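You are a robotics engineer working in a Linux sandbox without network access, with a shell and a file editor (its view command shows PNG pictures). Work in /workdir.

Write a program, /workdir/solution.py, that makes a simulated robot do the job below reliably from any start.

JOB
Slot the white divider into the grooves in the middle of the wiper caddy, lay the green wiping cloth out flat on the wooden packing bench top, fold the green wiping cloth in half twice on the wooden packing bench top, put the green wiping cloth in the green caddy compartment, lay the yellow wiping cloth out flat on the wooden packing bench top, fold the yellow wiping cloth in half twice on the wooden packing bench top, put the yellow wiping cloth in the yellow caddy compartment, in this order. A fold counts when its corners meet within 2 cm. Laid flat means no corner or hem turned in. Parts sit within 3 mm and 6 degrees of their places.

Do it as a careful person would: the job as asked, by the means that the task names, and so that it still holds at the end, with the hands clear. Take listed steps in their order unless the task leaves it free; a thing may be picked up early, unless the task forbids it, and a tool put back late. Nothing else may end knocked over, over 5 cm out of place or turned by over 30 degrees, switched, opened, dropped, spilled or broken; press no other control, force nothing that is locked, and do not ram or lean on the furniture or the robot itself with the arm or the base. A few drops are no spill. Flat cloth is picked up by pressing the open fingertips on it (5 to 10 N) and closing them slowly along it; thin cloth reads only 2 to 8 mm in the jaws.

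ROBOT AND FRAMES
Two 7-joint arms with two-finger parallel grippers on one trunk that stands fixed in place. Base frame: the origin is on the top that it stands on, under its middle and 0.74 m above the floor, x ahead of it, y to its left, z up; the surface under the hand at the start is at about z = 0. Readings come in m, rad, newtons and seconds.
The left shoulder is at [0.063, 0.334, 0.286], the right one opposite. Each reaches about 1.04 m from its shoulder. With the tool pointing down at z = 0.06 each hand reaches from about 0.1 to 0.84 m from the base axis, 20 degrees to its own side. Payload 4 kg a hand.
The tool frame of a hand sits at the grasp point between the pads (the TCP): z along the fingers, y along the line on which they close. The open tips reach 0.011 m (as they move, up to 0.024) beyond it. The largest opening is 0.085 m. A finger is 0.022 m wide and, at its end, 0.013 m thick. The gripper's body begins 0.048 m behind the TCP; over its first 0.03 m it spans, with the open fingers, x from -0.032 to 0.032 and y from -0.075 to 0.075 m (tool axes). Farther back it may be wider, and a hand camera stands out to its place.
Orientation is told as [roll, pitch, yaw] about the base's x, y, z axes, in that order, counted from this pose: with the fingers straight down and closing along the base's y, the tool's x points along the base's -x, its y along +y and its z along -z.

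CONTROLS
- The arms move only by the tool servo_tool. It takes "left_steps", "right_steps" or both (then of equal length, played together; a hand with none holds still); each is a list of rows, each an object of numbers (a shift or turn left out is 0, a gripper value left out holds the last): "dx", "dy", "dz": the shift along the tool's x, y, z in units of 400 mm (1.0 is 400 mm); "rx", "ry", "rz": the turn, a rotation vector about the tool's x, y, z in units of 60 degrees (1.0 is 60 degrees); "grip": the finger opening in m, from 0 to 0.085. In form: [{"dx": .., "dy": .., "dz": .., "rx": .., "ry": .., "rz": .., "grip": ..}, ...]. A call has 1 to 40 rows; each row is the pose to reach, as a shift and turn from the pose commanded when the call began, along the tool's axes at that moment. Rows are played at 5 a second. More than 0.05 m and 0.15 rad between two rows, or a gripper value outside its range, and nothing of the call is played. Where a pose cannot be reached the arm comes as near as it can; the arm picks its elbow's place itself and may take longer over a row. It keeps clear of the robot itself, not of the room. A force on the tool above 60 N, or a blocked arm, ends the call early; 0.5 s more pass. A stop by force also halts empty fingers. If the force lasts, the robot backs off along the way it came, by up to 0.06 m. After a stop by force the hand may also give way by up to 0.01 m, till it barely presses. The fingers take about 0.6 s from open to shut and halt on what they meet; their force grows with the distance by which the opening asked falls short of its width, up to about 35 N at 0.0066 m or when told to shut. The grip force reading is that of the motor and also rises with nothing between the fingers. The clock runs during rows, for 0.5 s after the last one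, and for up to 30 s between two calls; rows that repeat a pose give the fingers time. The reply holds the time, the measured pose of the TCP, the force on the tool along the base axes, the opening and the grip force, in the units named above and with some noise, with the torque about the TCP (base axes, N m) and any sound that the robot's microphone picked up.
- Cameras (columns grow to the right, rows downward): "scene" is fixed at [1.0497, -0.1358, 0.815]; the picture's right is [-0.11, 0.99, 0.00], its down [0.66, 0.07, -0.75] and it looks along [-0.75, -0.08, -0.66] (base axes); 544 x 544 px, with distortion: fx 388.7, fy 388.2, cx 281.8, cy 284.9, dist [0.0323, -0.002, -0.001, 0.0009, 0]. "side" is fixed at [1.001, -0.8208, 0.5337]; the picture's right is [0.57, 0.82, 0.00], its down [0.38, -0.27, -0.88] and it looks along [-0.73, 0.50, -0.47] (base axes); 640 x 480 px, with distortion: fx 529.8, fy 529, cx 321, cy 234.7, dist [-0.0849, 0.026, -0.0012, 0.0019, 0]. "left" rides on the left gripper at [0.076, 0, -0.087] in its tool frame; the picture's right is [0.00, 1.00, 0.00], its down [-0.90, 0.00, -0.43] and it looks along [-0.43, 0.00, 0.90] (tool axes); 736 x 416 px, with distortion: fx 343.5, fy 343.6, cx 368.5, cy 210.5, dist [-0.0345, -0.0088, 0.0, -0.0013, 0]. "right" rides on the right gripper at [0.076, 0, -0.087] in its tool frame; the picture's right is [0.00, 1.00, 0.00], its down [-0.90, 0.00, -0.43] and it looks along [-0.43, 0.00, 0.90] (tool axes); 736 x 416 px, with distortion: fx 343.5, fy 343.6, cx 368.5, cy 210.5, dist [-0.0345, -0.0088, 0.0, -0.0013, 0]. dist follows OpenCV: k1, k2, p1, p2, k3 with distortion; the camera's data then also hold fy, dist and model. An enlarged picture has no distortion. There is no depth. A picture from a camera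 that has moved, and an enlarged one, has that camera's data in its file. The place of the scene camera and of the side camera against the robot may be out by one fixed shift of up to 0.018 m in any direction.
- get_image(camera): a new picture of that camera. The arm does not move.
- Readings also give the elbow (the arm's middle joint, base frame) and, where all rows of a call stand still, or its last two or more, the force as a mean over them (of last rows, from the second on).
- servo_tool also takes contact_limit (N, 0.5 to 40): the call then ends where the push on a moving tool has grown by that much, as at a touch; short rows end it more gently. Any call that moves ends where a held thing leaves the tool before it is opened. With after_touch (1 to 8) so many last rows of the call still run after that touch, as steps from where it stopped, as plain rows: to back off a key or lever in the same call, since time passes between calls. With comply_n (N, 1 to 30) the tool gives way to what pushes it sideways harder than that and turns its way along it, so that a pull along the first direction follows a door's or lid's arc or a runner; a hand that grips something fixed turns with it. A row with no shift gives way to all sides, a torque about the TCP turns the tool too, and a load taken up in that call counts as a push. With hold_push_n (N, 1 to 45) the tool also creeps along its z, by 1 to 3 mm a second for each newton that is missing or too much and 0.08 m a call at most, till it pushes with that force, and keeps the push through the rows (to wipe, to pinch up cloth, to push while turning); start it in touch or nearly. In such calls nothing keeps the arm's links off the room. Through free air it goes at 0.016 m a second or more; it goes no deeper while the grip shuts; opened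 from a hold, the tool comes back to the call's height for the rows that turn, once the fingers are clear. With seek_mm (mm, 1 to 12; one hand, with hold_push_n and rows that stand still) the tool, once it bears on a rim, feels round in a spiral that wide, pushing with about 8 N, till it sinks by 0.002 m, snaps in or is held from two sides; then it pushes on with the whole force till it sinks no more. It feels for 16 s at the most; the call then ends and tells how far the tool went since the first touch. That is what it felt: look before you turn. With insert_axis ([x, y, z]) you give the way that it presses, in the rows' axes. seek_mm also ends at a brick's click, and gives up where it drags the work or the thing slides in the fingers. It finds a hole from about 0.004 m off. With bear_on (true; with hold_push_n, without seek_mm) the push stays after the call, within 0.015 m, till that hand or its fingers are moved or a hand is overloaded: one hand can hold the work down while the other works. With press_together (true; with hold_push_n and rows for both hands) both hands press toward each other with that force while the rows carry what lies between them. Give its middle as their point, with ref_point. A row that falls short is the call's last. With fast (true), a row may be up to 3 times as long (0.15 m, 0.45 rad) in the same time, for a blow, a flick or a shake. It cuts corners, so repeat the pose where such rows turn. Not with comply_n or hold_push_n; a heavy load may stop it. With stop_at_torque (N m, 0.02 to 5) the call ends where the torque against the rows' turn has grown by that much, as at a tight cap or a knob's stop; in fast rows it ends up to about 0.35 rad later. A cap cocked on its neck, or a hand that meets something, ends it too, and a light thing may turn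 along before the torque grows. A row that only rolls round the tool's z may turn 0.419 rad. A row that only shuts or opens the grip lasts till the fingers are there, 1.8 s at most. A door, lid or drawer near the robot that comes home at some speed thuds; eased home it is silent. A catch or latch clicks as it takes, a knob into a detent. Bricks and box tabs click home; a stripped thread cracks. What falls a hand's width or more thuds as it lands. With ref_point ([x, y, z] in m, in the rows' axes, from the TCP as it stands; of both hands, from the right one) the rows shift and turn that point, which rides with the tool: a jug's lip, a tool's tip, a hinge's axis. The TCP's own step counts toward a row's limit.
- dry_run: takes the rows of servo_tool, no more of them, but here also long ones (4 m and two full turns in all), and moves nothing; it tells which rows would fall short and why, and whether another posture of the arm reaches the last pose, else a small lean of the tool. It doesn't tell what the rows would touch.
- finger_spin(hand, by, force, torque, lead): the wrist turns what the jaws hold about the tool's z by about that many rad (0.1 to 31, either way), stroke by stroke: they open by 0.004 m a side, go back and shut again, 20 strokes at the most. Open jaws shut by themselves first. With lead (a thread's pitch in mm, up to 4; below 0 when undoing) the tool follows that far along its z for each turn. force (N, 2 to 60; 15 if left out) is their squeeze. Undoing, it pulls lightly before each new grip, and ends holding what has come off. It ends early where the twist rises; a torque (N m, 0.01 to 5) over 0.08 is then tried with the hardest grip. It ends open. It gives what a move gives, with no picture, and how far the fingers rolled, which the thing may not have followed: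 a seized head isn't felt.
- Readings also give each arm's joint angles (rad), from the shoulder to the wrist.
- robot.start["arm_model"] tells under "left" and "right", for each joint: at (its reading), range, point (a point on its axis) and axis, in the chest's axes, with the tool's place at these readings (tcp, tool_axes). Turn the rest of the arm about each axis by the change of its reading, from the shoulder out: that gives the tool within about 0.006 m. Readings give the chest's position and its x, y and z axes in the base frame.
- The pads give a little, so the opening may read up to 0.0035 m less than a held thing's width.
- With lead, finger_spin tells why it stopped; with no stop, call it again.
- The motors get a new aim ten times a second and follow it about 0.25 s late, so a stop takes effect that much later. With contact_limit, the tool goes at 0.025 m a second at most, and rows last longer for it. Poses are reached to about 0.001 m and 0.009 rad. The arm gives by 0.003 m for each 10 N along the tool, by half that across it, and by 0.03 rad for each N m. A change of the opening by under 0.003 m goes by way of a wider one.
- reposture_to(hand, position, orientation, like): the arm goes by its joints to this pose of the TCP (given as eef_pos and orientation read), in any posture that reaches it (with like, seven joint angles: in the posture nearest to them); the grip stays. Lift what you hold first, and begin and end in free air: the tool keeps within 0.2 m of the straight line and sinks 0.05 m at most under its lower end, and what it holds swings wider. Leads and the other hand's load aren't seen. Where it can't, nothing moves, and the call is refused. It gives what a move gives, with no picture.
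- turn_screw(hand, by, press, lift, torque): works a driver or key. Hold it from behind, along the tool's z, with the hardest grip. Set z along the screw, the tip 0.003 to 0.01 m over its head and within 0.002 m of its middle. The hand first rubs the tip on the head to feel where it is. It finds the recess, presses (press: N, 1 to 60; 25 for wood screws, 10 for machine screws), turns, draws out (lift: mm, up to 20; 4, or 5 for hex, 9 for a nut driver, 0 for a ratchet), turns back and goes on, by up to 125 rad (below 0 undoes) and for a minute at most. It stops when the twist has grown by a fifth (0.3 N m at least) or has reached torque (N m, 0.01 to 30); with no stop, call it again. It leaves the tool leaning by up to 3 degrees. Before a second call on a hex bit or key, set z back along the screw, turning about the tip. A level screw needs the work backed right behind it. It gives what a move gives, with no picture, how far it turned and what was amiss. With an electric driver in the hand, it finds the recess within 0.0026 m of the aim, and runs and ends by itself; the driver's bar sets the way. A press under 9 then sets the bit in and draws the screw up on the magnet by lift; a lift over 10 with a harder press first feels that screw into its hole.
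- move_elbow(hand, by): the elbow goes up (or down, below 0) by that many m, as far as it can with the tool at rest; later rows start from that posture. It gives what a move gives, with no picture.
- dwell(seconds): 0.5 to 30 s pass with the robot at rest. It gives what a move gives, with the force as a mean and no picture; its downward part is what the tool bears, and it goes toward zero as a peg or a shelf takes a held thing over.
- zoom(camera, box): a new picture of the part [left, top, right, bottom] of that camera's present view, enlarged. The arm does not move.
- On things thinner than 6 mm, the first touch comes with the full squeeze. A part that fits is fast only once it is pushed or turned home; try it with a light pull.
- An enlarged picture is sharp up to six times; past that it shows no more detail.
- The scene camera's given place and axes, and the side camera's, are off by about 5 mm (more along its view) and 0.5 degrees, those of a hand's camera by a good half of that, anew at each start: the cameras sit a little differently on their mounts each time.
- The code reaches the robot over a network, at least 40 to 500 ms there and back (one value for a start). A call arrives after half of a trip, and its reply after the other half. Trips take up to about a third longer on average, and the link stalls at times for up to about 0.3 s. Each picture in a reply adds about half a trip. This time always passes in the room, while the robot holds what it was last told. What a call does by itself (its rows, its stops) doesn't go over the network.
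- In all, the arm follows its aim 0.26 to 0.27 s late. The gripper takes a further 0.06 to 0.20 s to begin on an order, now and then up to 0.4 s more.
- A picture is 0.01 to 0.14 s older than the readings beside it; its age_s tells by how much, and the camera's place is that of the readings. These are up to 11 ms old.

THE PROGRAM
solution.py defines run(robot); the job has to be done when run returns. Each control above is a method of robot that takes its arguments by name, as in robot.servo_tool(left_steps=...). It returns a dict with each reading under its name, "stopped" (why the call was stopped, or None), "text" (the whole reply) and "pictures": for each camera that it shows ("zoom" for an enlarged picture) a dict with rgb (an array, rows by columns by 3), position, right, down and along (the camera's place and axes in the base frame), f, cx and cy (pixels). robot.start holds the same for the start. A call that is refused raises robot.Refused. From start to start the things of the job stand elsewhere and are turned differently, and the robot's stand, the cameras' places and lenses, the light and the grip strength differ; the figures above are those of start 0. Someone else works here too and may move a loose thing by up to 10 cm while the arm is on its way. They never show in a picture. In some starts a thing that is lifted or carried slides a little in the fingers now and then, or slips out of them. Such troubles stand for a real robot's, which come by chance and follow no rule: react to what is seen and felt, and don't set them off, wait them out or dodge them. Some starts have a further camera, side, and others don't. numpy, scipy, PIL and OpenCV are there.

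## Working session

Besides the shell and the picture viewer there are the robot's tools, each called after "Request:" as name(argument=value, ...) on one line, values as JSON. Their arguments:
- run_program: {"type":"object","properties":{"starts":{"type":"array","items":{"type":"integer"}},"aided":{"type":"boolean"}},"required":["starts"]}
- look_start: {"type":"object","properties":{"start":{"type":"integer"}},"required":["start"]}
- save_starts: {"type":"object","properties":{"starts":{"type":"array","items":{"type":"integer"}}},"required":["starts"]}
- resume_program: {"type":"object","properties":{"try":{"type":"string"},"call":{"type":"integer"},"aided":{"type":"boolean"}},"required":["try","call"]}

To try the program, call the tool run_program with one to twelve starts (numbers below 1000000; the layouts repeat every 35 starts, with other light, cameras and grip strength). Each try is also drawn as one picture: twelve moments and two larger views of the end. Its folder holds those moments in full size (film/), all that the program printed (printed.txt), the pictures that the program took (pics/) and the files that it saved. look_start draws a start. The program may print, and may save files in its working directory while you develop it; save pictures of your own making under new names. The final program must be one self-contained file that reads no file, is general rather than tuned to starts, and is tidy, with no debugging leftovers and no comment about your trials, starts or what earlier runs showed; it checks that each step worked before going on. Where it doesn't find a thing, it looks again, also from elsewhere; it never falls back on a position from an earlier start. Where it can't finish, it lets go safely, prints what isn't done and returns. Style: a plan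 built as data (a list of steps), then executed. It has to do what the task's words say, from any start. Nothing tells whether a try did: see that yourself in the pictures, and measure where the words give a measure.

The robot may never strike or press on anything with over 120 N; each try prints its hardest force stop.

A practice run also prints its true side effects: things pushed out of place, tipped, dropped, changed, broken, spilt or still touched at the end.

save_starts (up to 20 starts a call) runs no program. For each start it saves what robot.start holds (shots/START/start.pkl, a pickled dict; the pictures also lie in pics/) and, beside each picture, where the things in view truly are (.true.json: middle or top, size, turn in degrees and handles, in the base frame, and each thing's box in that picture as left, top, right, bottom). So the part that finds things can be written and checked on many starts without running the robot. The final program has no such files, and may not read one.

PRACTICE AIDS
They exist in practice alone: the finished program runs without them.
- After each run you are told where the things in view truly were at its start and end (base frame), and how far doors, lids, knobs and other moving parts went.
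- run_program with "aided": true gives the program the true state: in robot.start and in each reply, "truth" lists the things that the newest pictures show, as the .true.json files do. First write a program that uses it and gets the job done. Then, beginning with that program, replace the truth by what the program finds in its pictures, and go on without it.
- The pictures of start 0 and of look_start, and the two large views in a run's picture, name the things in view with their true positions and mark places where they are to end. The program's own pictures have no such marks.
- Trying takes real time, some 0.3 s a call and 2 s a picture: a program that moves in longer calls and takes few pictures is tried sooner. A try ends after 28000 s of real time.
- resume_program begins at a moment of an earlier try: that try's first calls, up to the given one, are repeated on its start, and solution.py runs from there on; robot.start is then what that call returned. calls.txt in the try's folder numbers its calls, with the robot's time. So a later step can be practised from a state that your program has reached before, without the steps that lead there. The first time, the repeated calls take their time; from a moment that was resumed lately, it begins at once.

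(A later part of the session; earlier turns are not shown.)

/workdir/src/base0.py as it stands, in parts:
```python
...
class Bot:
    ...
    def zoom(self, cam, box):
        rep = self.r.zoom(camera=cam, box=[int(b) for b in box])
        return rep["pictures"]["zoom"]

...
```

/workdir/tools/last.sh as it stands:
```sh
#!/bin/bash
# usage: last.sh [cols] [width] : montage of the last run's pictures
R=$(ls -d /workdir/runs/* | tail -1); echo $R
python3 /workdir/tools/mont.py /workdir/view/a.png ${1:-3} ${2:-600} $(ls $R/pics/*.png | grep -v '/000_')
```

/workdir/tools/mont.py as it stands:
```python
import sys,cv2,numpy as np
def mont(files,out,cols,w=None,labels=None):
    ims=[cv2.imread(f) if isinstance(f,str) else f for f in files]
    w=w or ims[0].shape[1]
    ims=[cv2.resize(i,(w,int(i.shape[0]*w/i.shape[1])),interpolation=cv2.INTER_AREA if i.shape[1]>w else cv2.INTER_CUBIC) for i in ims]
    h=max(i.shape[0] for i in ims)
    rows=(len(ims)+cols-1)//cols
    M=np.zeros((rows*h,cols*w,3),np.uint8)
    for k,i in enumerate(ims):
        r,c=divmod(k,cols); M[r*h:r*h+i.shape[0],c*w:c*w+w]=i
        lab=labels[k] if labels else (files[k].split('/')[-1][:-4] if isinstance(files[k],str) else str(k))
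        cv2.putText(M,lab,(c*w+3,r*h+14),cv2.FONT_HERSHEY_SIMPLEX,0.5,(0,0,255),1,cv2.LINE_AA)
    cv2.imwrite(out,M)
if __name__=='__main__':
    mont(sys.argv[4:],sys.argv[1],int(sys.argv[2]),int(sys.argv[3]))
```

Request:
run_program(starts=[1,2,3,4,5,6,7,8,9,10,11,12], aided=true)

```text
start 1: the program ran to its end; ended at 9 s after 5 calls; force stops 0; side effects: none; picture: runs/005_start1/film.png
truly, at the start (base frame, m): white divider middle [0.487, 0.121, 0.018], turned 96.0 degrees; green wiping cloth middle [0.454, -0.647, 0.015]; wooden packing bench top top [0.17, -0.225, 0.0], turned -90.0 degrees; green caddy compartment top [0.44, -0.085, 0.004], turned 90.0 degrees; yellow wiping cloth middle [0.125, -0.607, 0.021]; yellow caddy compartment top [0.25, -0.085, 0.004], turned 90.0 degrees; wiper caddy middle [0.345, -0.085, 0.02], turned 90.0 degrees
truly, at the end (base frame, m): white divider middle [0.487, 0.121, 0.018], turned 96.0 degrees; green wiping cloth middle [0.454, -0.647, 0.015]; wooden packing bench top top [0.17, -0.225, 0.0], turned -90.0 degrees; green caddy compartment top [0.44, -0.085, 0.004], turned 90.0 degrees; yellow wiping cloth middle [0.125, -0.607, 0.021]; yellow caddy compartment top [0.25, -0.085, 0.004], turned 90.0 degrees; short black tube middle [0.261, 0.53, 0.063], turned 90.0 degrees; short silver tube middle [0.203, 0.53, 0.063], turned 90.0 degrees; short black tube middle [0.145, 0.53, 0.063], turned 90.0 degrees

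start 2: the program ran to its end; ended at 10 s after 5 calls; force stops 0; side effects: none; picture: runs/005_start2/film.png
truly, at the start (base frame, m): white divider middle [0.364, 0.065, 0.018], turned 8.0 degrees; green wiping cloth middle [0.444, -0.721, 0.02]; wooden packing bench top top [0.17, -0.225, 0.0], turned -90.0 degrees; green caddy compartment top [0.44, -0.085, 0.004], turned 90.0 degrees; yellow wiping cloth middle [0.168, -0.684, 0.021]; yellow caddy compartment top [0.25, -0.085, 0.004], turned 90.0 degrees; wiper caddy middle [0.345, -0.085, 0.02], turned 90.0 degrees
truly, at the end (base frame, m): white divider middle [0.364, 0.065, 0.018], turned 8.0 degrees; green wiping cloth middle [0.444, -0.721, 0.02]; wooden packing bench top top [0.17, -0.225, 0.0], turned -90.0 degrees; green caddy compartment top [0.44, -0.085, 0.004], turned 90.0 degrees; yellow wiping cloth middle [0.168, -0.684, 0.021]; yellow caddy compartment top [0.25, -0.085, 0.004], turned 90.0 degrees; short black tube middle [0.145, 0.53, 0.063], turned 90.0 degrees

start 3: the program ran to its end; ended at 9 s after 5 calls; force stops 0; side effects: none; picture: runs/005_start3/film.png
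truly, at the start (base frame, m): white divider middle [0.333, 0.166, 0.018], turned -176.0 degrees; green wiping cloth middle [0.449, -0.617, 0.018]; wooden packing bench top top [0.17, -0.225, 0.0], turned -90.0 degrees; green caddy compartment top [0.44, -0.085, 0.004], turned 90.0 degrees; yellow wiping cloth middle [0.128, -0.624, 0.021]; yellow caddy compartment top [0.25, -0.085, 0.004], turned 90.0 degrees; wiper caddy middle [0.345, -0.085, 0.02], turned 90.0 degrees
truly, at the end (base frame, m): white divider middle [0.333, 0.166, 0.018], turned -176.0 degrees; green wiping cloth middle [0.449, -0.617, 0.018]; wooden packing bench top top [0.17, -0.225, 0.0], turned -90.0 degrees; green caddy compartment top [0.44, -0.085, 0.004], turned 90.0 degrees; yellow wiping cloth middle [0.128, -0.624, 0.021]; yellow caddy compartment top [0.25, -0.085, 0.004], turned 90.0 degrees; short black tube middle [0.261, 0.53, 0.063], turned 90.0 degrees; short silver tube middle [0.203, 0.53, 0.063], turned 90.0 degrees; short black tube middle [0.145, 0.53, 0.063], turned 90.0 degrees

start 4: the program ran to its end; ended at 9 s after 5 calls; force stops 0; side effects: none; picture: runs/005_start4/film.png
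truly, at the start (base frame, m): white divider middle [0.397, 0.141, 0.018], turned 62.0 degrees; green wiping cloth middle [0.387, -0.598, 0.02]; wooden packing bench top top [0.17, -0.225, 0.0], turned -90.0 degrees; green caddy compartment top [0.44, -0.085, 0.004], turned 90.0 degrees; yellow wiping cloth middle [0.102, -0.608, 0.016]; yellow caddy compartment top [0.25, -0.085, 0.004], turned 90.0 degrees; wiper caddy middle [0.345, -0.085, 0.02], turned 90.0 degrees
truly, at the end (base frame, m): white divider middle [0.397, 0.141, 0.018], turned 62.0 degrees; green wiping cloth middle [0.387, -0.598, 0.02]; wooden packing bench top top [0.17, -0.225, 0.0], turned -90.0 degrees; green caddy compartment top [0.44, -0.085, 0.004], turned 90.0 degrees; yellow wiping cloth middle [0.102, -0.608, 0.016]; yellow caddy compartment top [0.25, -0.085, 0.004], turned 90.0 degrees; short black tube middle [0.261, 0.53, 0.063], turned 90.0 degrees; short silver tube middle [0.203, 0.53, 0.063], turned 90.0 degrees; short black tube middle [0.145, 0.53, 0.063], turned 90.0 degrees

start 5: the program ran to its end; ended at 8 s after 5 calls; force stops 0; side effects: none; picture: runs/005_start5/film.png
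truly, at the start (base frame, m): white divider middle [0.391, 0.087, 0.018], turned -20.0 degrees; green wiping cloth middle [0.406, -0.623, 0.019]; wooden packing bench top top [0.17, -0.225, 0.0], turned -90.0 degrees; green caddy compartment top [0.44, -0.085, 0.004], turned 90.0 degrees; yellow wiping cloth middle [0.176, -0.71, 0.021]; yellow caddy compartment top [0.25, -0.085, 0.004], turned 90.0 degrees; wiper caddy middle [0.345, -0.085, 0.02], turned 90.0 degrees
truly, at the end (base frame, m): white divider middle [0.391, 0.087, 0.018], turned -20.0 degrees; green wiping cloth middle [0.406, -0.623, 0.019]; wooden packing bench top top [0.17, -0.225, 0.0], turned -90.0 degrees; green caddy compartment top [0.44, -0.085, 0.004], turned 90.0 degrees; yellow wiping cloth middle [0.176, -0.71, 0.021]; yellow caddy compartment top [0.25, -0.085, 0.004], turned 90.0 degrees; short black tube middle [0.261, 0.53, 0.063], turned 90.0 degrees; short silver tube middle [0.203, 0.53, 0.063], turned 90.0 degrees; short black tube middle [0.145, 0.53, 0.063], turned 90.0 degrees

start 6: the program ran to its end; ended at 8 s after 5 calls; force stops 0; side effects: none; picture: runs/005_start6/film.png
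truly, at the start (base frame, m): white divider middle [0.331, 0.121, 0.018], turned 22.0 degrees; green wiping cloth middle [0.377, -0.661, 0.019]; wooden packing bench top top [0.17, -0.225, 0.0], turned -90.0 degrees; green caddy compartment top [0.44, -0.085, 0.004], turned 90.0 degrees; yellow wiping cloth middle [0.137, -0.661, 0.02]; yellow caddy compartment top [0.25, -0.085, 0.004], turned 90.0 degrees; wiper caddy middle [0.345, -0.085, 0.02], turned 90.0 degrees; white crossbar middle [0.402, -0.059, -0.199], turned 93.0 degrees; white crossbar middle [0.402, -0.007, -0.199], turned 86.0 degrees; white crossbar middle [0.402, -0.111, -0.199], turned 90.0 degrees
truly, at the end (base frame, m): white divider middle [0.331, 0.121, 0.018], turned 22.0 degrees; green wiping cloth middle [0.377, -0.661, 0.019]; wooden packing bench top top [0.17, -0.225, 0.0], turned -90.0 degrees; green caddy compartment top [0.44, -0.085, 0.004], turned 90.0 degrees; yellow wiping cloth middle [0.137, -0.661, 0.02]; yellow caddy compartment top [0.25, -0.085, 0.004], turned 90.0 degrees; short black tube middle [0.261, 0.53, 0.063], turned 90.0 degrees; short silver tube middle [0.203, 0.53, 0.063], turned 90.0 degrees; short black tube middle [0.145, 0.53, 0.063], turned 90.0 degrees

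start 7: the program ran to its end; ended at 11 s after 5 calls; force stops 0; side effects: none; picture: runs/005_start7/film.png
truly, at the start (base frame, m): white divider middle [0.409, 0.136, 0.018], turned -32.0 degrees; green wiping cloth middle [0.369, -0.745, 0.014]; wooden packing bench top top [0.17, -0.225, 0.0], turned -90.0 degrees; green caddy compartment top [0.44, -0.085, 0.004], turned 90.0 degrees; yellow wiping cloth middle [0.117, -0.687, 0.021]; yellow caddy compartment top [0.25, -0.085, 0.004], turned 90.0 degrees; wiper caddy middle [0.345, -0.085, 0.02], turned 90.0 degrees
truly, at the end (base frame, m): white divider middle [0.409, 0.136, 0.018], turned -32.0 degrees; green wiping cloth middle [0.369, -0.745, 0.014]; wooden packing bench top top [0.17, -0.225, 0.0], turned -90.0 degrees; green caddy compartment top [0.44, -0.085, 0.004], turned 90.0 degrees; yellow wiping cloth middle [0.117, -0.687, 0.021]; yellow caddy compartment top [0.25, -0.085, 0.004], turned 90.0 degrees; short black tube middle [0.261, 0.53, 0.063], turned 90.0 degrees; short silver tube middle [0.203, 0.53, 0.063], turned 90.0 degrees; short black tube middle [0.145, 0.53, 0.063], turned 90.0 degrees

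start 8: the program ran to its end; ended at 11 s after 6 calls; force stops 0; side effects: none; picture: runs/005_start8/film.png
truly, at the start (base frame, m): white divider middle [0.415, 0.525, 0.018], turned 48.0 degrees; green wiping cloth middle [0.404, -0.317, 0.016]; wooden packing bench top top [0.17, 0.175, 0.0], turned -90.0 degrees; green caddy compartment top [0.44, 0.315, 0.004], turned 90.0 degrees; yellow wiping cloth middle [0.132, -0.185, 0.021]; yellow caddy compartment top [0.25, 0.315, 0.004], turned 90.0 degrees; wiper caddy middle [0.345, 0.315, 0.02], turned 90.0 degrees
truly, at the end (base frame, m): white divider middle [0.415, 0.525, 0.018], turned 48.0 degrees; green wiping cloth middle [0.404, -0.317, 0.016]; wooden packing bench top top [0.17, 0.175, 0.0], turned -90.0 degrees; green caddy compartment top [0.44, 0.315, 0.004], turned 90.0 degrees; yellow wiping cloth middle [0.132, -0.185, 0.021]; yellow caddy compartment top [0.25, 0.315, 0.004], turned 90.0 degrees; wiper caddy middle [0.345, 0.315, 0.02], turned 90.0 degrees
  t=2.9 real=2.6 n=10 left p=[0.4194 0.289  0.3   ] err=11.0mm 0.121 f=[0.7, 0.7, 0.2] gap=0.0851 gf=0.0 q=[-0.09  0.16 -0.24  1.72  0.04  1.28  1.91] stop=None pics=[]
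  t=2.9 real=2.6 n=10 right p=[ 0.4207 -0.397   0.2904] err=53.9mm 0.205 f=[-0.2, -0.4, -0.3] gap=0.0853 gf=0.1 q=[-0.89  1.18 -2.17  1.72  1.04  2.05  3.06] stop=None pics=[]
  t=3.7 real=0.8 n=17 right p=[ 0.42   -0.3959  0.29  ] err=92.8mm 2.208 f=[0.1, -0.3, -0.4] gap=0.0853 gf=0.1 q=[-0.89  1.18 -2.17  1.72  1.04  2.05  3.06] stop=None pics=[]
  t=10.7 real=2.2 n=2 right p=[ 0.1241 -0.2178  0.3054] err=8.4mm 0.150 f=[-0.5, -0.4, 0.5] gap=0.0853 gf=0.0 q=[-2.28  0.82 -2.95  2.34 -0.07  1.23  0.58] stop=stopped in row 2 (right hand): the arm was blocked (forearm on something outside); the commanded pose is now the measured one pics=[]

start 9: the program ran to its end; ended at 9 s after 5 calls; force stops 0; side effects: none; picture: runs/005_start9/film.png
truly, at the start (base frame, m): white divider middle [0.322, 0.161, 0.018], turned 14.0 degrees; green wiping cloth middle [0.395, -0.728, 0.021]; wooden packing bench top top [0.17, -0.225, 0.0], turned -90.0 degrees; green caddy compartment top [0.44, -0.085, 0.004], turned 90.0 degrees; yellow wiping cloth middle [0.138, -0.714, 0.02]; yellow caddy compartment top [0.25, -0.085, 0.004], turned 90.0 degrees; wiper caddy middle [0.345, -0.085, 0.02], turned 90.0 degrees
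truly, at the end (base frame, m): white divider middle [0.322, 0.161, 0.018], turned 14.0 degrees; green wiping cloth middle [0.395, -0.728, 0.021]; wooden packing bench top top [0.17, -0.225, 0.0], turned -90.0 degrees; green caddy compartment top [0.44, -0.085, 0.004], turned 90.0 degrees; yellow wiping cloth middle [0.138, -0.714, 0.02]; yellow caddy compartment top [0.25, -0.085, 0.004], turned 90.0 degrees; short black tube middle [0.261, 0.53, 0.063], turned 90.0 degrees; short silver tube middle [0.203, 0.53, 0.063], turned 90.0 degrees; short black tube middle [0.145, 0.53, 0.063], turned 90.0 degrees

start 10: the program ran to its end; ended at 8 s after 5 calls; force stops 0; side effects: none; picture: runs/005_start10/film.png
truly, at the start (base frame, m): white divider middle [0.465, 0.15, 0.018], turned -115.0 degrees; green wiping cloth middle [0.418, -0.704, 0.019]; wooden packing bench top top [0.17, -0.225, 0.0], turned -90.0 degrees; green caddy compartment top [0.44, -0.085, 0.004], turned 90.0 degrees; yellow wiping cloth middle [0.157, -0.677, 0.021]; yellow caddy compartment top [0.25, -0.085, 0.004], turned 90.0 degrees; wiper caddy middle [0.345, -0.085, 0.02], turned 90.0 degrees
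truly, at the end (base frame, m): white divider middle [0.465, 0.15, 0.018], turned -115.0 degrees; green wiping cloth middle [0.418, -0.704, 0.019]; wooden packing bench top top [0.17, -0.225, 0.0], turned -90.0 degrees; green caddy compartment top [0.44, -0.085, 0.004], turned 90.0 degrees; yellow wiping cloth middle [0.157, -0.677, 0.021]; yellow caddy compartment top [0.25, -0.085, 0.004], turned 90.0 degrees; short black tube middle [0.261, 0.53, 0.063], turned 90.0 degrees; short silver tube middle [0.203, 0.53, 0.063], turned 90.0 degrees; short black tube middle [0.145, 0.53, 0.063], turned 90.0 degrees

start 11: the program ran to its end; ended at 9 s after 5 calls; force stops 0; side effects: none; picture: runs/005_start11/film.png
truly, at the start (base frame, m): white divider middle [0.403, 0.121, 0.018], turned 59.0 degrees; green wiping cloth middle [0.446, -0.66, 0.014]; wooden packing bench top top [0.17, -0.225, 0.0], turned -90.0 degrees; green caddy compartment top [0.44, -0.085, 0.004], turned 90.0 degrees; yellow wiping cloth middle [0.13, -0.596, 0.02]; yellow caddy compartment top [0.25, -0.085, 0.004], turned 90.0 degrees; wiper caddy middle [0.345, -0.085, 0.02], turned 90.0 degrees
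truly, at the end (base frame, m): white divider middle [0.403, 0.121, 0.018], turned 59.0 degrees; green wiping cloth middle [0.446, -0.66, 0.014]; wooden packing bench top top [0.17, -0.225, 0.0], turned -90.0 degrees; green caddy compartment top [0.44, -0.085, 0.004], turned 90.0 degrees; yellow wiping cloth middle [0.13, -0.596, 0.02]; yellow caddy compartment top [0.25, -0.085, 0.004], turned 90.0 degrees; short black tube middle [0.261, 0.53, 0.063], turned 90.0 degrees; short silver tube middle [0.203, 0.53, 0.063], turned 90.0 degrees; short black tube middle [0.145, 0.53, 0.063], turned 90.0 degrees

start 12: the program ran to its end; ended at 10 s after 5 calls; force stops 0; side effects: none; picture: runs/005_start12/film.png
truly, at the start (base frame, m): white divider middle [0.38, 0.134, 0.018], turned -148.0 degrees; green wiping cloth middle [0.428, -0.681, 0.022]; wooden packing bench top top [0.17, -0.225, 0.0], turned -90.0 degrees; green caddy compartment top [0.44, -0.085, 0.004], turned 90.0 degrees; yellow wiping cloth middle [0.168, -0.698, 0.02]; yellow caddy compartment top [0.25, -0.085, 0.004], turned 90.0 degrees; wiper caddy middle [0.345, -0.085, 0.02], turned 90.0 degrees
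truly, at the end (base frame, m): white divider middle [0.38, 0.134, 0.018], turned -148.0 degrees; green wiping cloth middle [0.428, -0.681, 0.022]; wooden packing bench top top [0.17, -0.225, 0.0], turned -90.0 degrees; green caddy compartment top [0.44, -0.085, 0.004], turned 90.0 degrees; yellow wiping cloth middle [0.168, -0.698, 0.02]; yellow caddy compartment top [0.25, -0.085, 0.004], turned 90.0 degrees; short black tube middle [0.261, 0.53, 0.063], turned 90.0 degrees; short silver tube middle [0.203, 0.53, 0.063], turned 90.0 degrees; short black tube middle [0.145, 0.53, 0.063], turned 90.0 degrees
```

```bash
cd /workdir; ls -la --time-style=full-iso runs | cut -c30-; python3 -c "
import sys,glob,cv2; sys.path.insert(0,'tools')
from mont import mont
fs=sorted(glob.glob('runs/*/pics/*zoom.png'))[4:]
mont([cv2.imread(f)[:,160:576] for f in fs],'view/a.png',6,330,[f.split('/')[1][4:] for f in fs])"
```

```text
6 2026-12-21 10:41:45.032567946 +0000 .
6 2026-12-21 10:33:49.952555150 +0000 ..
6 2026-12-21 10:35:21.520557617 +0000 003_start0
6 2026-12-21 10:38:21.016562451 +0000 004_start0
6 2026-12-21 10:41:42.924567890 +0000 005_start1
6 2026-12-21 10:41:18.832567241 +0000 005_start10
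6 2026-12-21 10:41:42.120567868 +0000 005_start11
6 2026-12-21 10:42:05.844568507 +0000 005_start12
6 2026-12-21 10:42:02.184568408 +0000 005_start2
6 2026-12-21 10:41:18.284567226 +0000 005_start3
6 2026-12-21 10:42:05.280568492 +0000 005_start4
6 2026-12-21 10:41:18.900567243 +0000 005_start5
6 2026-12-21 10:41:19.088567248 +0000 005_start6
6 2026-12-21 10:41:41.860567861 +0000 005_start7
6 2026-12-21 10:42:06.236568517 +0000 005_start8
6 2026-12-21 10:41:43.924567917 +0000 005_start9
```

View /workdir/view/a.png

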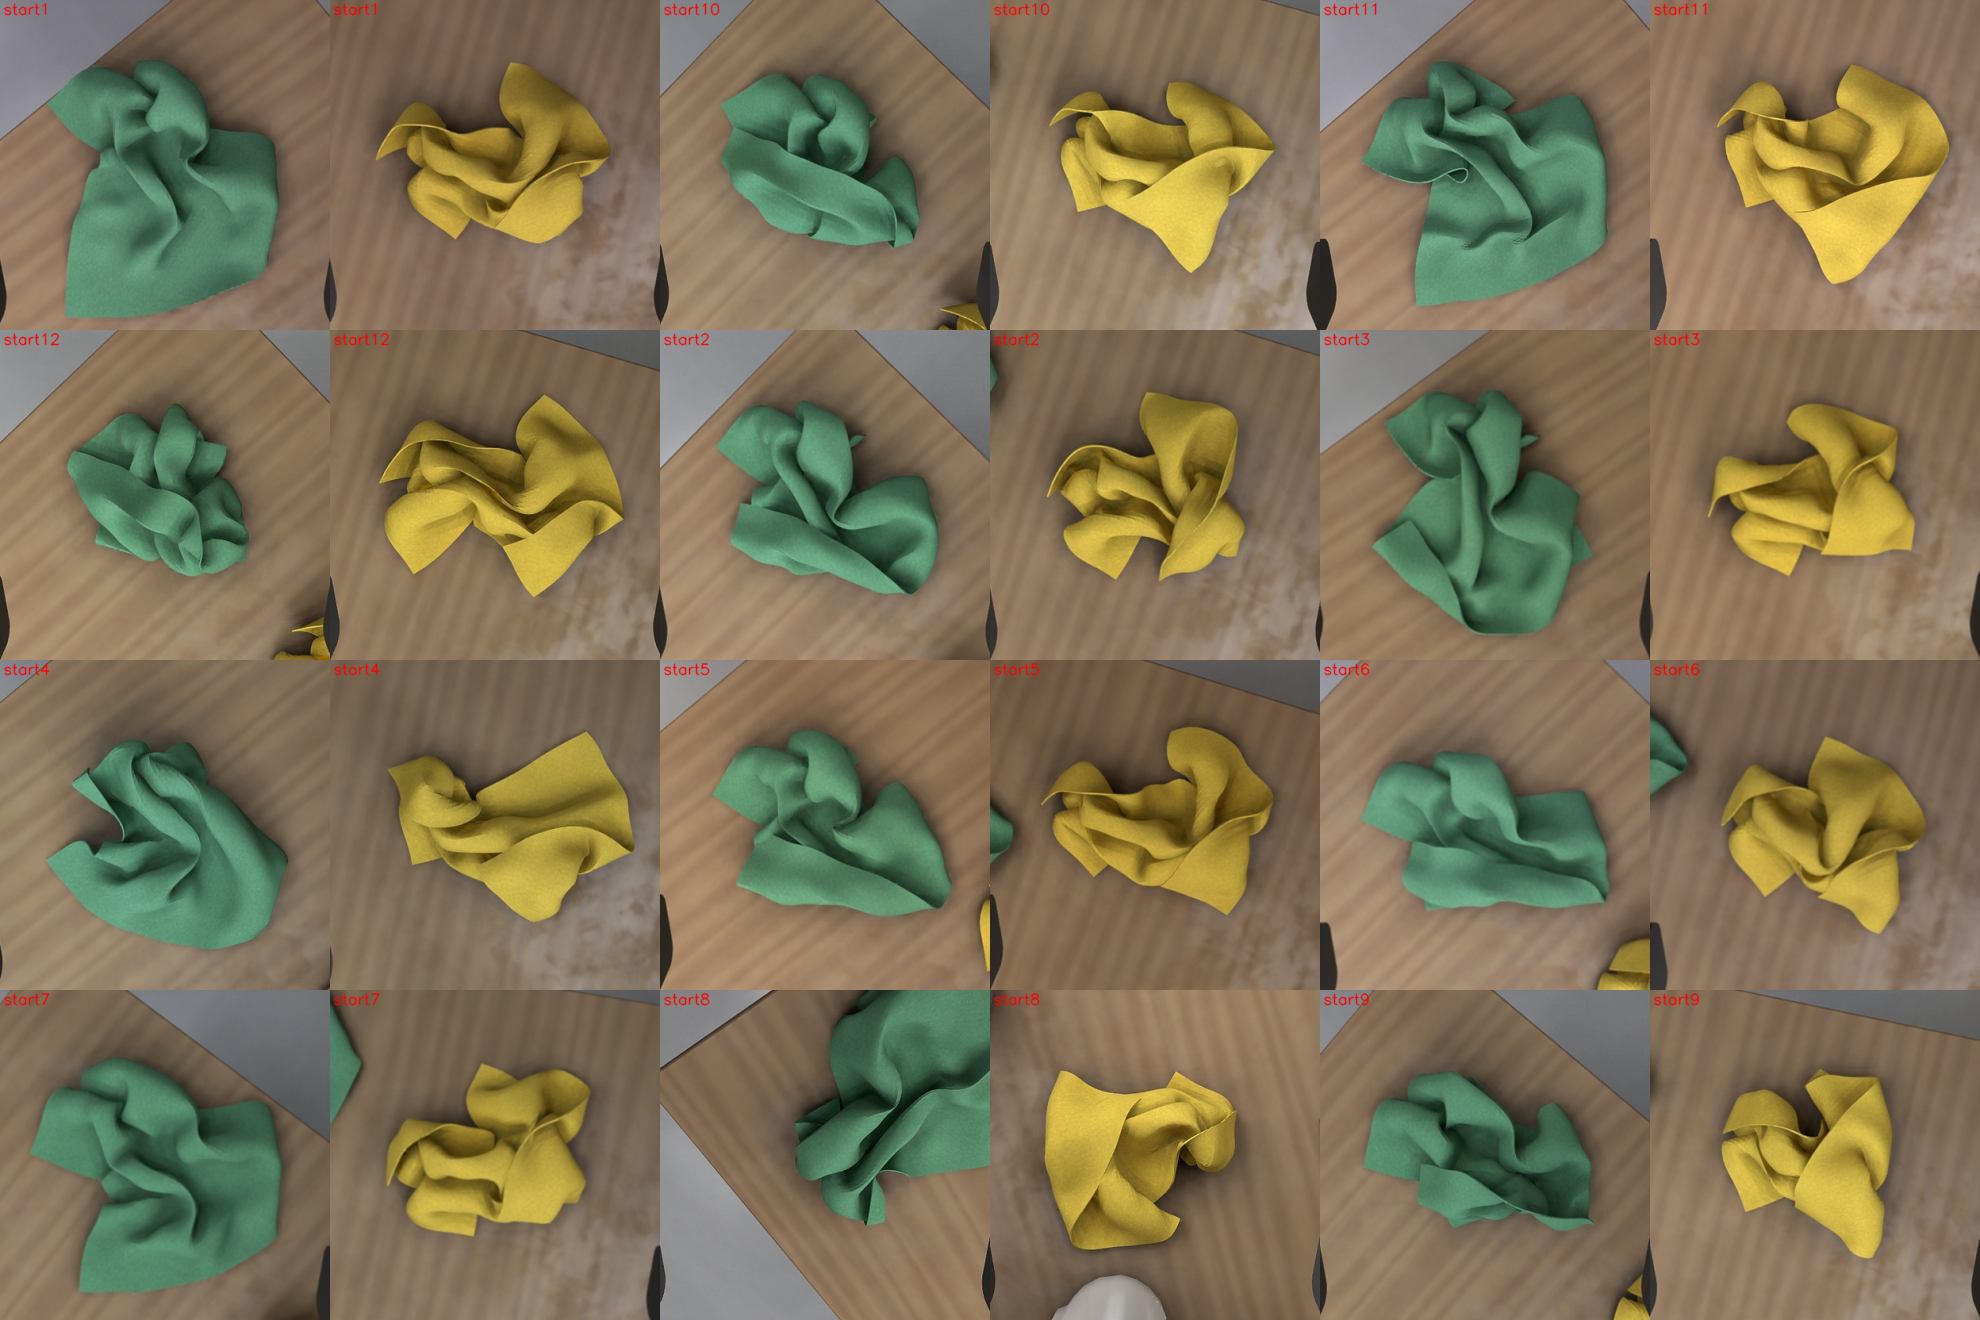

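```bash
cd /workdir
python3 -c "
import pickle,numpy as np
for i in range(35):
    s=pickle.load(open(f'shots/{i}/start.pkl','rb'))
    print(i,np.round(s['left_joint angles'],1),np.round(s['right_joint angles'],1))
" | awk 'NR<=15 || NR==24 || NR==27 || NR==30'
python3 -c "
import sys,cv2; sys.path.insert(0,'tools')
from mont import mont
mont(['shots/11/pics/000_scene.png','shots/30/pics/000_scene.png','shots/14/pics/000_side.png'],'view/a.png',3,544)"
```

```text
0 [ 0.6  0.8 -0.1  0.8  0.   1.6  2.5] [-0.3  0.1  0.4  1.6 -0.1  1.4 -2.4]
1 [ 0.6  0.8 -0.2  0.7  0.1  1.7  2.4] [ 0.1  0.2  0.7  1.7 -0.1  1.3 -2.6]
2 [ 0.6  0.8 -0.2  0.7  0.1  1.7  2.4] [-0.3  0.4  0.4  1.4 -0.2  1.3 -2.4]
3 [ 0.4  0.7 -1.1  1.1  0.6  1.6  1.8] [ 0.   0.4  0.7  1.4 -0.3  1.4 -2.4]
4 [ 0.6  0.7 -0.1  0.9  0.1  1.6  2.5] [-0.6  0.4  0.2  1.4 -0.1  1.3 -2.4]
5 [ 0.4  0.7 -1.1  1.1  0.6  1.7  1.8] [-0.2  0.5  0.5  1.4 -0.2  1.3 -2.4]
6 [ 0.8  0.5 -0.1  1.4  0.   1.2  2.2] [-0.1  0.3  0.6  1.5 -0.2  1.4 -2.4]
7 [ 0.7  0.5 -0.3  1.4  0.2  1.3  2.1] [-0.1  0.2  0.6  1.6 -0.1  1.4 -2.5]
8 [-0.   0.2 -0.5  1.6  0.1  1.3  2.7] [ 0.   0.4 -0.7  1.6  0.3  1.2  2.4]
9 [ 0.7  0.8  0.1  0.7 -0.   1.6  2.5] [-0.5  0.4  0.3  1.5 -0.1  1.3 -2.4]
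10 [ 0.5  0.7 -0.3  0.9  0.2  1.5  2.4] [-0.3  0.4  0.5  1.3 -0.2  1.5 -2.4]
11 [ 0.6  0.8 -0.2  0.5  0.1  1.8  2.4] [ 0.   0.3  0.7  1.4 -0.2  1.5 -2.5]
12 [ 0.9  0.7  0.2  1.  -0.1  1.5  2.4] [-0.5  0.4  0.2  1.4 -0.1  1.3 -2.4]
13 [ 1.   0.4  0.1  1.2 -0.1  1.5  2.3] [ 0.3  0.3  0.9  1.6 -0.2  1.4 -2.6]
14 [-0.1  0.3 -0.7  1.7  0.2  1.3  2.5] [-0.4  0.6 -1.   1.5  0.5  1.3  2.4]
23 [-0.1  0.3 -0.6  1.7  0.2  1.2  2.6] [-0.   0.3 -0.7  1.5  0.2  1.4  2.5]
26 [-0.7  0.5 -1.2  1.6  0.4  1.4  2.6] [-0.4  0.6 -0.9  1.5  0.5  1.3  2.5]
29 [-0.1  0.3 -0.7  1.6  0.2  1.4  2.6] [-0.2  0.3 -0.8  1.6  0.2  1.4  2.5]
```

View /workdir/view/a.png

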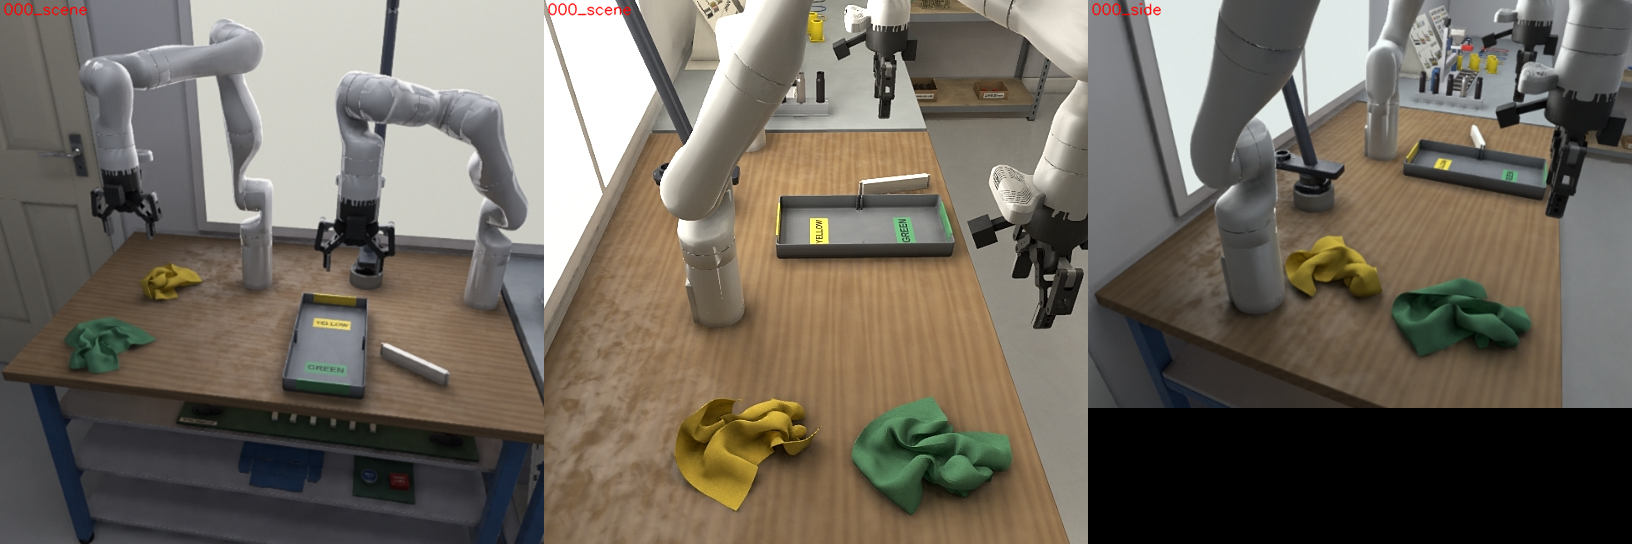

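```bash
cd /workdir; cat > src/base.py <<'E'
import time
import numpy as np
import cv2
from scipy import ndimage, optimize
from scipy.spatial.transform import Rotation as Rot

VERB = False
R0 = np.diag([-1.0, 1.0, -1.0])
HANDS = ("left", "right")
SHOULDER = {"left": np.array([0.06, 0.33, 0.286]), "right": np.array([0.06, -0.33, 0.286])}
WRIST = 0.31
CAM = np.array([0.076, 0.0, -0.087])
CAM_LEAN = np.radians(25.5)
UP = np.array([0.0, 0.0, 1.0])

def unit(v):
    v = np.asarray(v, float)
    return v / max(np.linalg.norm(v), 1e-12)

def heading(v):
    return float(np.arctan2(v[1], v[0]))

def along(a):
    return np.array([np.cos(a), np.sin(a)])

def at(xy, z):
    return np.array([xy[0], xy[1], z], float)

def wrap(a, period=2 * np.pi):
    return (a + period / 2) % period - period / 2

def bearing(h, p):
    return heading(np.asarray(p)[:2] - SHOULDER[h][:2])

class Pose:
    """A TCP place; the fingers point down, turned by yaw, then leaned toward `lean` (its length is the angle)."""
    def __init__(self, p, yaw, lean=(0.0, 0.0)):
        self.p, self.yaw, self.lean = np.array(p, float), float(yaw), np.array(lean, float)
    @property
    def R(self):
        return (Rot.from_rotvec([self.lean[1], -self.lean[0], 0]) * Rot.from_rotvec([0, 0, self.yaw])).as_matrix() @ R0
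    @staticmethod
    def of(p, R, near):
        z = R[:, 2]
        lean = unit(z[:2]) * np.arccos(np.clip(-z[2], -1, 1))
        flat = Rot.from_rotvec([-lean[1], lean[0], 0]).as_matrix() @ R @ R0
        return Pose(p, near + wrap(heading(flat[:, 0]) - near), lean)
    def to(self, p):
        return Pose(p, self.yaw, self.lean)
    def by(self, d):
        return self.to(self.p + np.asarray(d, float))
    def mix(self, o, s):
        return Pose(self.p + s * (o.p - self.p), self.yaw + s * (o.yaw - self.yaw), self.lean + s * (o.lean - self.lean))

def turn_between(a, b):
    return float(np.linalg.norm(Rot.from_matrix(a.R.T @ b.R).as_rotvec()))

def reach(h, pose):
    return np.linalg.norm(pose.p - WRIST * pose.R[:, 2] - SHOULDER[h])

def jaw_yaw(h, p, closing, near=None):
    """The yaw, of the two that close along the heading `closing`, that suits the wrist."""
    near = bearing(h, p) + np.pi if near is None else near
    return near + wrap(closing + np.pi / 2 - near, np.pi)

def tips(opening):
    return float(np.interp(opening, [0, 0.03, 0.05, 0.07, 0.085], [0.0245, 0.0235, 0.021, 0.0165, 0.011]))

class Bot:
    def __init__(self, robot):
        self.r = robot
        self.last = robot.start
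        self.cmd = {}
        for h in HANDS:
            self.sync(h)
    def sync(self, h):
        self.cmd[h] = self.pose(h)
    def pose(self, h):
        p = np.array(self.last[h + "_eef_pos"], float)
        R = Rot.from_euler("xyz", self.last[h + "_orientation"]).as_matrix() @ R0
        q = self.q(h)
        roll = q[6] + q[4] * np.cos(q[5])
        near = self.cmd[h].yaw if h in self.cmd else bearing(h, p) + np.pi + (roll if h == "right" else -roll)
        return Pose.of(p, R, near)
    def q(self, h):
        return np.array(self.last[h + "_joint angles"])
    def gap(self, h):
        return self.last[h + "_finger_gap"]
    def force(self, h):
        return np.array(self.last.get(h + "_mean force", self.last[h + "_ft_force"]))
    def rows(self, h, path):
        c = self.cmd[h]
        R = c.R
        out = []
        for pose, g in path:
            d = R.T @ (pose.p - c.p) / 0.4
            w = Rot.from_matrix(R.T @ pose.R).as_rotvec() / np.radians(60)
            row = dict(zip(("dx", "dy", "dz", "rx", "ry", "rz"), map(float, (*d, *w))))
            if g is not None:
                row["grip"] = float(np.clip(g, 0, 0.085))
            out.append(row)
        return out
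    def play(self, paths, **kw):
        n = len(next(iter(paths.values())))
        i = 0
        while i < n:
            j = i + 1
            while j < min(n, i + 40) and all(turn_between(self.cmd[h], paths[h][j][0]) < 2.9 for h in paths):
                j += 1
            rep = self.last = self.r.servo_tool(**{h + "_steps": self.rows(h, paths[h][i:j]) for h in paths}, **kw)
            for h in paths:
                self.cmd[h] = goal = paths[h][j - 1][0]
                m = self.pose(h)
                e = np.linalg.norm(m.p - goal.p), turn_between(m, goal)
                off = e[0] > 0.006 or e[1] > 0.04
                if rep["stopped"] or "hold_push_n" in kw or off:
                    self.cmd[h] = m
                if VERB or (rep["stopped"] and "contact_limit" not in kw) or (off and not kw):
                    print(f"  t={rep['time_s']:.1f} n={j-i} {h} p={np.round(m.p,4)} err={e[0]*1000:.1f}mm {e[1]:.3f} f={rep[h+'_ft_force']} gap={rep[h+'_finger_gap']} q={np.round(self.q(h),2)} stop={rep['stopped']}")
            if rep["stopped"]:
                return rep
            i = j
        return rep
    def move(self, *legs, step=0.045, turn=0.14, hold=0, **kw):
        """legs: dicts hand -> Pose or (Pose, grip)"""
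        hands = [h for h in HANDS if any(h in leg for leg in legs)]
        now = {h: self.cmd[h] for h in hands}
        paths = {h: [] for h in hands}
        for leg in legs:
            goal = {h: leg.get(h, now[h]) for h in hands}
            goal = {h: g if isinstance(g, tuple) else (g, None) for h, g in goal.items()}
            n = 1
            for h, (g, _) in goal.items():
                spin = np.hypot(g.yaw - now[h].yaw, np.linalg.norm(g.lean - now[h].lean))
                n = max(n, np.linalg.norm(g.p - now[h].p) / leg.get("step", step), spin / turn)
            n = int(np.ceil(n))
            while any(turn_between(now[h].mix(g, k / n), now[h].mix(g, (k + 1) / n)) > 0.145 for h, (g, _) in goal.items() for k in range(n)):
                n += 1
            for h, (g, grip) in goal.items():
                paths[h] += [(now[h].mix(g, (k + 1) / n), grip) for k in range(n)]
                now[h] = g
        for h in hands:
            paths[h] += paths[h][-1:] * hold
        return self.play(paths, **kw)
    def grip(self, **openings):
        return self.move({h: (self.cmd[h], g) for h, g in openings.items()})
    def shot(self, cam, box=None):
        if box is None:
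            rep = self.r.get_image(camera=cam)
            return rep["pictures"][cam]
        return self.r.zoom(camera=cam, box=[int(b) for b in box])["pictures"]["zoom"]

def truth(rep, name):
    for t in rep.get("truth", []):
        if t["name"] == name:
            return t

def project(pic, P):
    d = np.asarray(P, float) - pic["position"]
    z = np.maximum(d @ pic["along"], 1e-3)
    x, y = d @ pic["right"] / z, d @ pic["down"] / z
    if pic.get("dist") is not None:
        k1, k2, p1, p2, k3 = pic["dist"]
        r2 = np.minimum(x * x + y * y, 2.5)
        k = 1 + r2 * (k1 + r2 * (k2 + r2 * k3))
        x, y = x * k + 2 * p1 * x * y + p2 * (r2 + 2 * x * x), y * k + p1 * (r2 + 2 * y * y) + 2 * p2 * x * y
    return np.stack([pic["cx"] + pic["f"] * x, pic["cy"] + pic.get("fy", pic["f"]) * y], -1)

def rays(pic, px):
    px = np.asarray(px, float)
    K = np.array([[pic["f"], 0, pic["cx"]], [0, pic.get("fy", pic["f"]), pic["cy"]], [0, 0, 1]])
    n = cv2.undistortPoints(px.reshape(-1, 1, 2), K, np.array(pic.get("dist", np.zeros(5)), float)).reshape(px.shape)
    return n[..., :1] * pic["right"] + n[..., 1:] * pic["down"] + pic["along"]

def on_plane(pic, px, z=0.0):
    d = rays(pic, px)
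    return pic["position"] + d * ((z - pic["position"][2]) / d[..., 2:])

def colour_mask(rgb, colour):
    hsv = cv2.cvtColor(cv2.GaussianBlur(rgb, (0, 0), 0.7), cv2.COLOR_RGB2HSV).astype(int)
    h, s, v = hsv[..., 0], hsv[..., 1], hsv[..., 2]
    if colour == "green":
        return (h > 50) & (h < 92) & (s > 60) & (v > 12)
    return (h > 17) & (h < 34) & (s > 150) & (v > 20)

def largest(mask):
    lab, n = ndimage.label(mask)
    if not n:
        return mask
    return lab == 1 + np.argmax(np.bincount(lab.ravel())[1:])

def overhead(h, xy, height, facing=None):
    a = bearing(h, xy) if facing is None else facing
    pose = Pose(at(xy, height), a + np.pi, along(a) * CAM_LEAN)
    return pose.by(-pose.R @ CAM)

def outline(pic, colour, z=0.002):
    m = largest(colour_mask(pic["rgb"], colour))
    c = max(cv2.findContours(m.astype(np.uint8), cv2.RETR_EXTERNAL, cv2.CHAIN_APPROX_NONE)[0], key=len)[:, 0]
    return on_plane(pic, c, z)[:, :2]

def pinch(b, grabs, opening=0.03, force=7, n=6, above=0.07):
    """grabs: hand -> Pose whose place is the point on the bench"""
    def up(g, z):
        return g.to(at(g.p, z) - g.R[:, 2] * tips(opening))
    b.move({h: (up(g, above), opening) for h, g in grabs.items()}, {h: up(g, 0.012) for h, g in grabs.items()}, step=0.03)
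    for h, g in grabs.items():
        b.move({h: up(g, -0.01)}, contact_limit=3)
        p = b.cmd[h]
        b.play({h: [(p, opening)] * 2 + [(p, x) for x in np.linspace(opening, 0, n + 1)[1:]] + [(p, 0)]}, hold_push_n=force)
        print("pinch", h, np.round(g.p, 3), "z touch", round(p.p[2], 4), "z", b.last[h + "_eef_pos"][2], "gap", b.gap(h), "t", b.last["time_s"])
E
cat > src/exp4.py <<'E'
def run(robot):
    b = Bot(robot)
    G = truth(robot.start, "green wiping cloth"); C = truth(robot.start, "wiper caddy")
    y0 = C["centre"][1] - 0.093
    c = G["centre"]
    b.move({"left": Pose([0.4, 0.3, 0.35], np.pi), "right": overhead("right", c, 0.42)})
    print(b.q("left"), b.q("right"))
    o = outline(b.shot("right", [248, 90, 488, 330]), "green", 0.015)
    m = o.mean(0)
    t = o[np.argmax(o[:, 1] - 0.5 * np.abs(o[:, 0] - 0.38))]
    t = t + unit(m - t) * 0.04
    pinch(b, {"right": Pose(at(t, 0), jaw_yaw("right", t, heading(m - t) + np.pi / 2))}, 0.05, above=0.09)
    P = b.cmd["right"]
    b.move({"right": P.to([0.36, t[1], 0.45])})
    b.move({"right": P.to([0.36, y0 - 0.08, 0.45])}, hold=3)
    b.shot("side")
    b.move({"right": P.to([0.36, y0 - 0.08, 0.36])}, {"right": P.to([0.36, y0 - 0.25, 0.15])}, {"right": P.to([0.36, y0 - 0.5, 0.045])}, step=0.03)
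    b.grip(right=0.05)
    b.move({"right": (b.cmd["right"].by([0, 0, 0.12]), 0.085)}, {"right": overhead("right", [0.34, y0 - 0.3], 0.45, 0.0)})
    o = outline(b.shot("right", [118, 70, 618, 350]), "green")
    tip = o[np.argmax(o[:, 1])]
    near = o[np.linalg.norm(o - tip, axis=1) < 0.05]
    d = unit(near.mean(0) - tip)
    t = tip + d * 0.035
    pinch(b, {"right": Pose(at(t, 0), jaw_yaw("right", t, heading(d) + np.pi / 2))}, 0.03)
    b.shot("right")
    H = np.array([0.38, -0.30, 0.55])
    view = Pose(H + [0, 0.24, -0.22], np.pi / 2, [0, -np.radians(75)])
    b.move({"right": b.cmd["right"].by([0, 0, 0.2])}, {"right": Pose(H, 0.8)})
    b.move({"left": Pose([0.42, 0.1, 0.35], np.pi / 2, [0, -0.5])}, {"left": view})
    print(b.q("left"), b.q("right"), b.gap("right"))
    for k in range(8):
        b.move({"right": Pose(H, 0.8 + k * 0.7)}, hold=2)
        b.shot("left")
    print(b.q("left"), b.q("right"), b.gap("right"))
E
cat src/base.py src/exp4.py > solution.py
```

```text
(no output)
```

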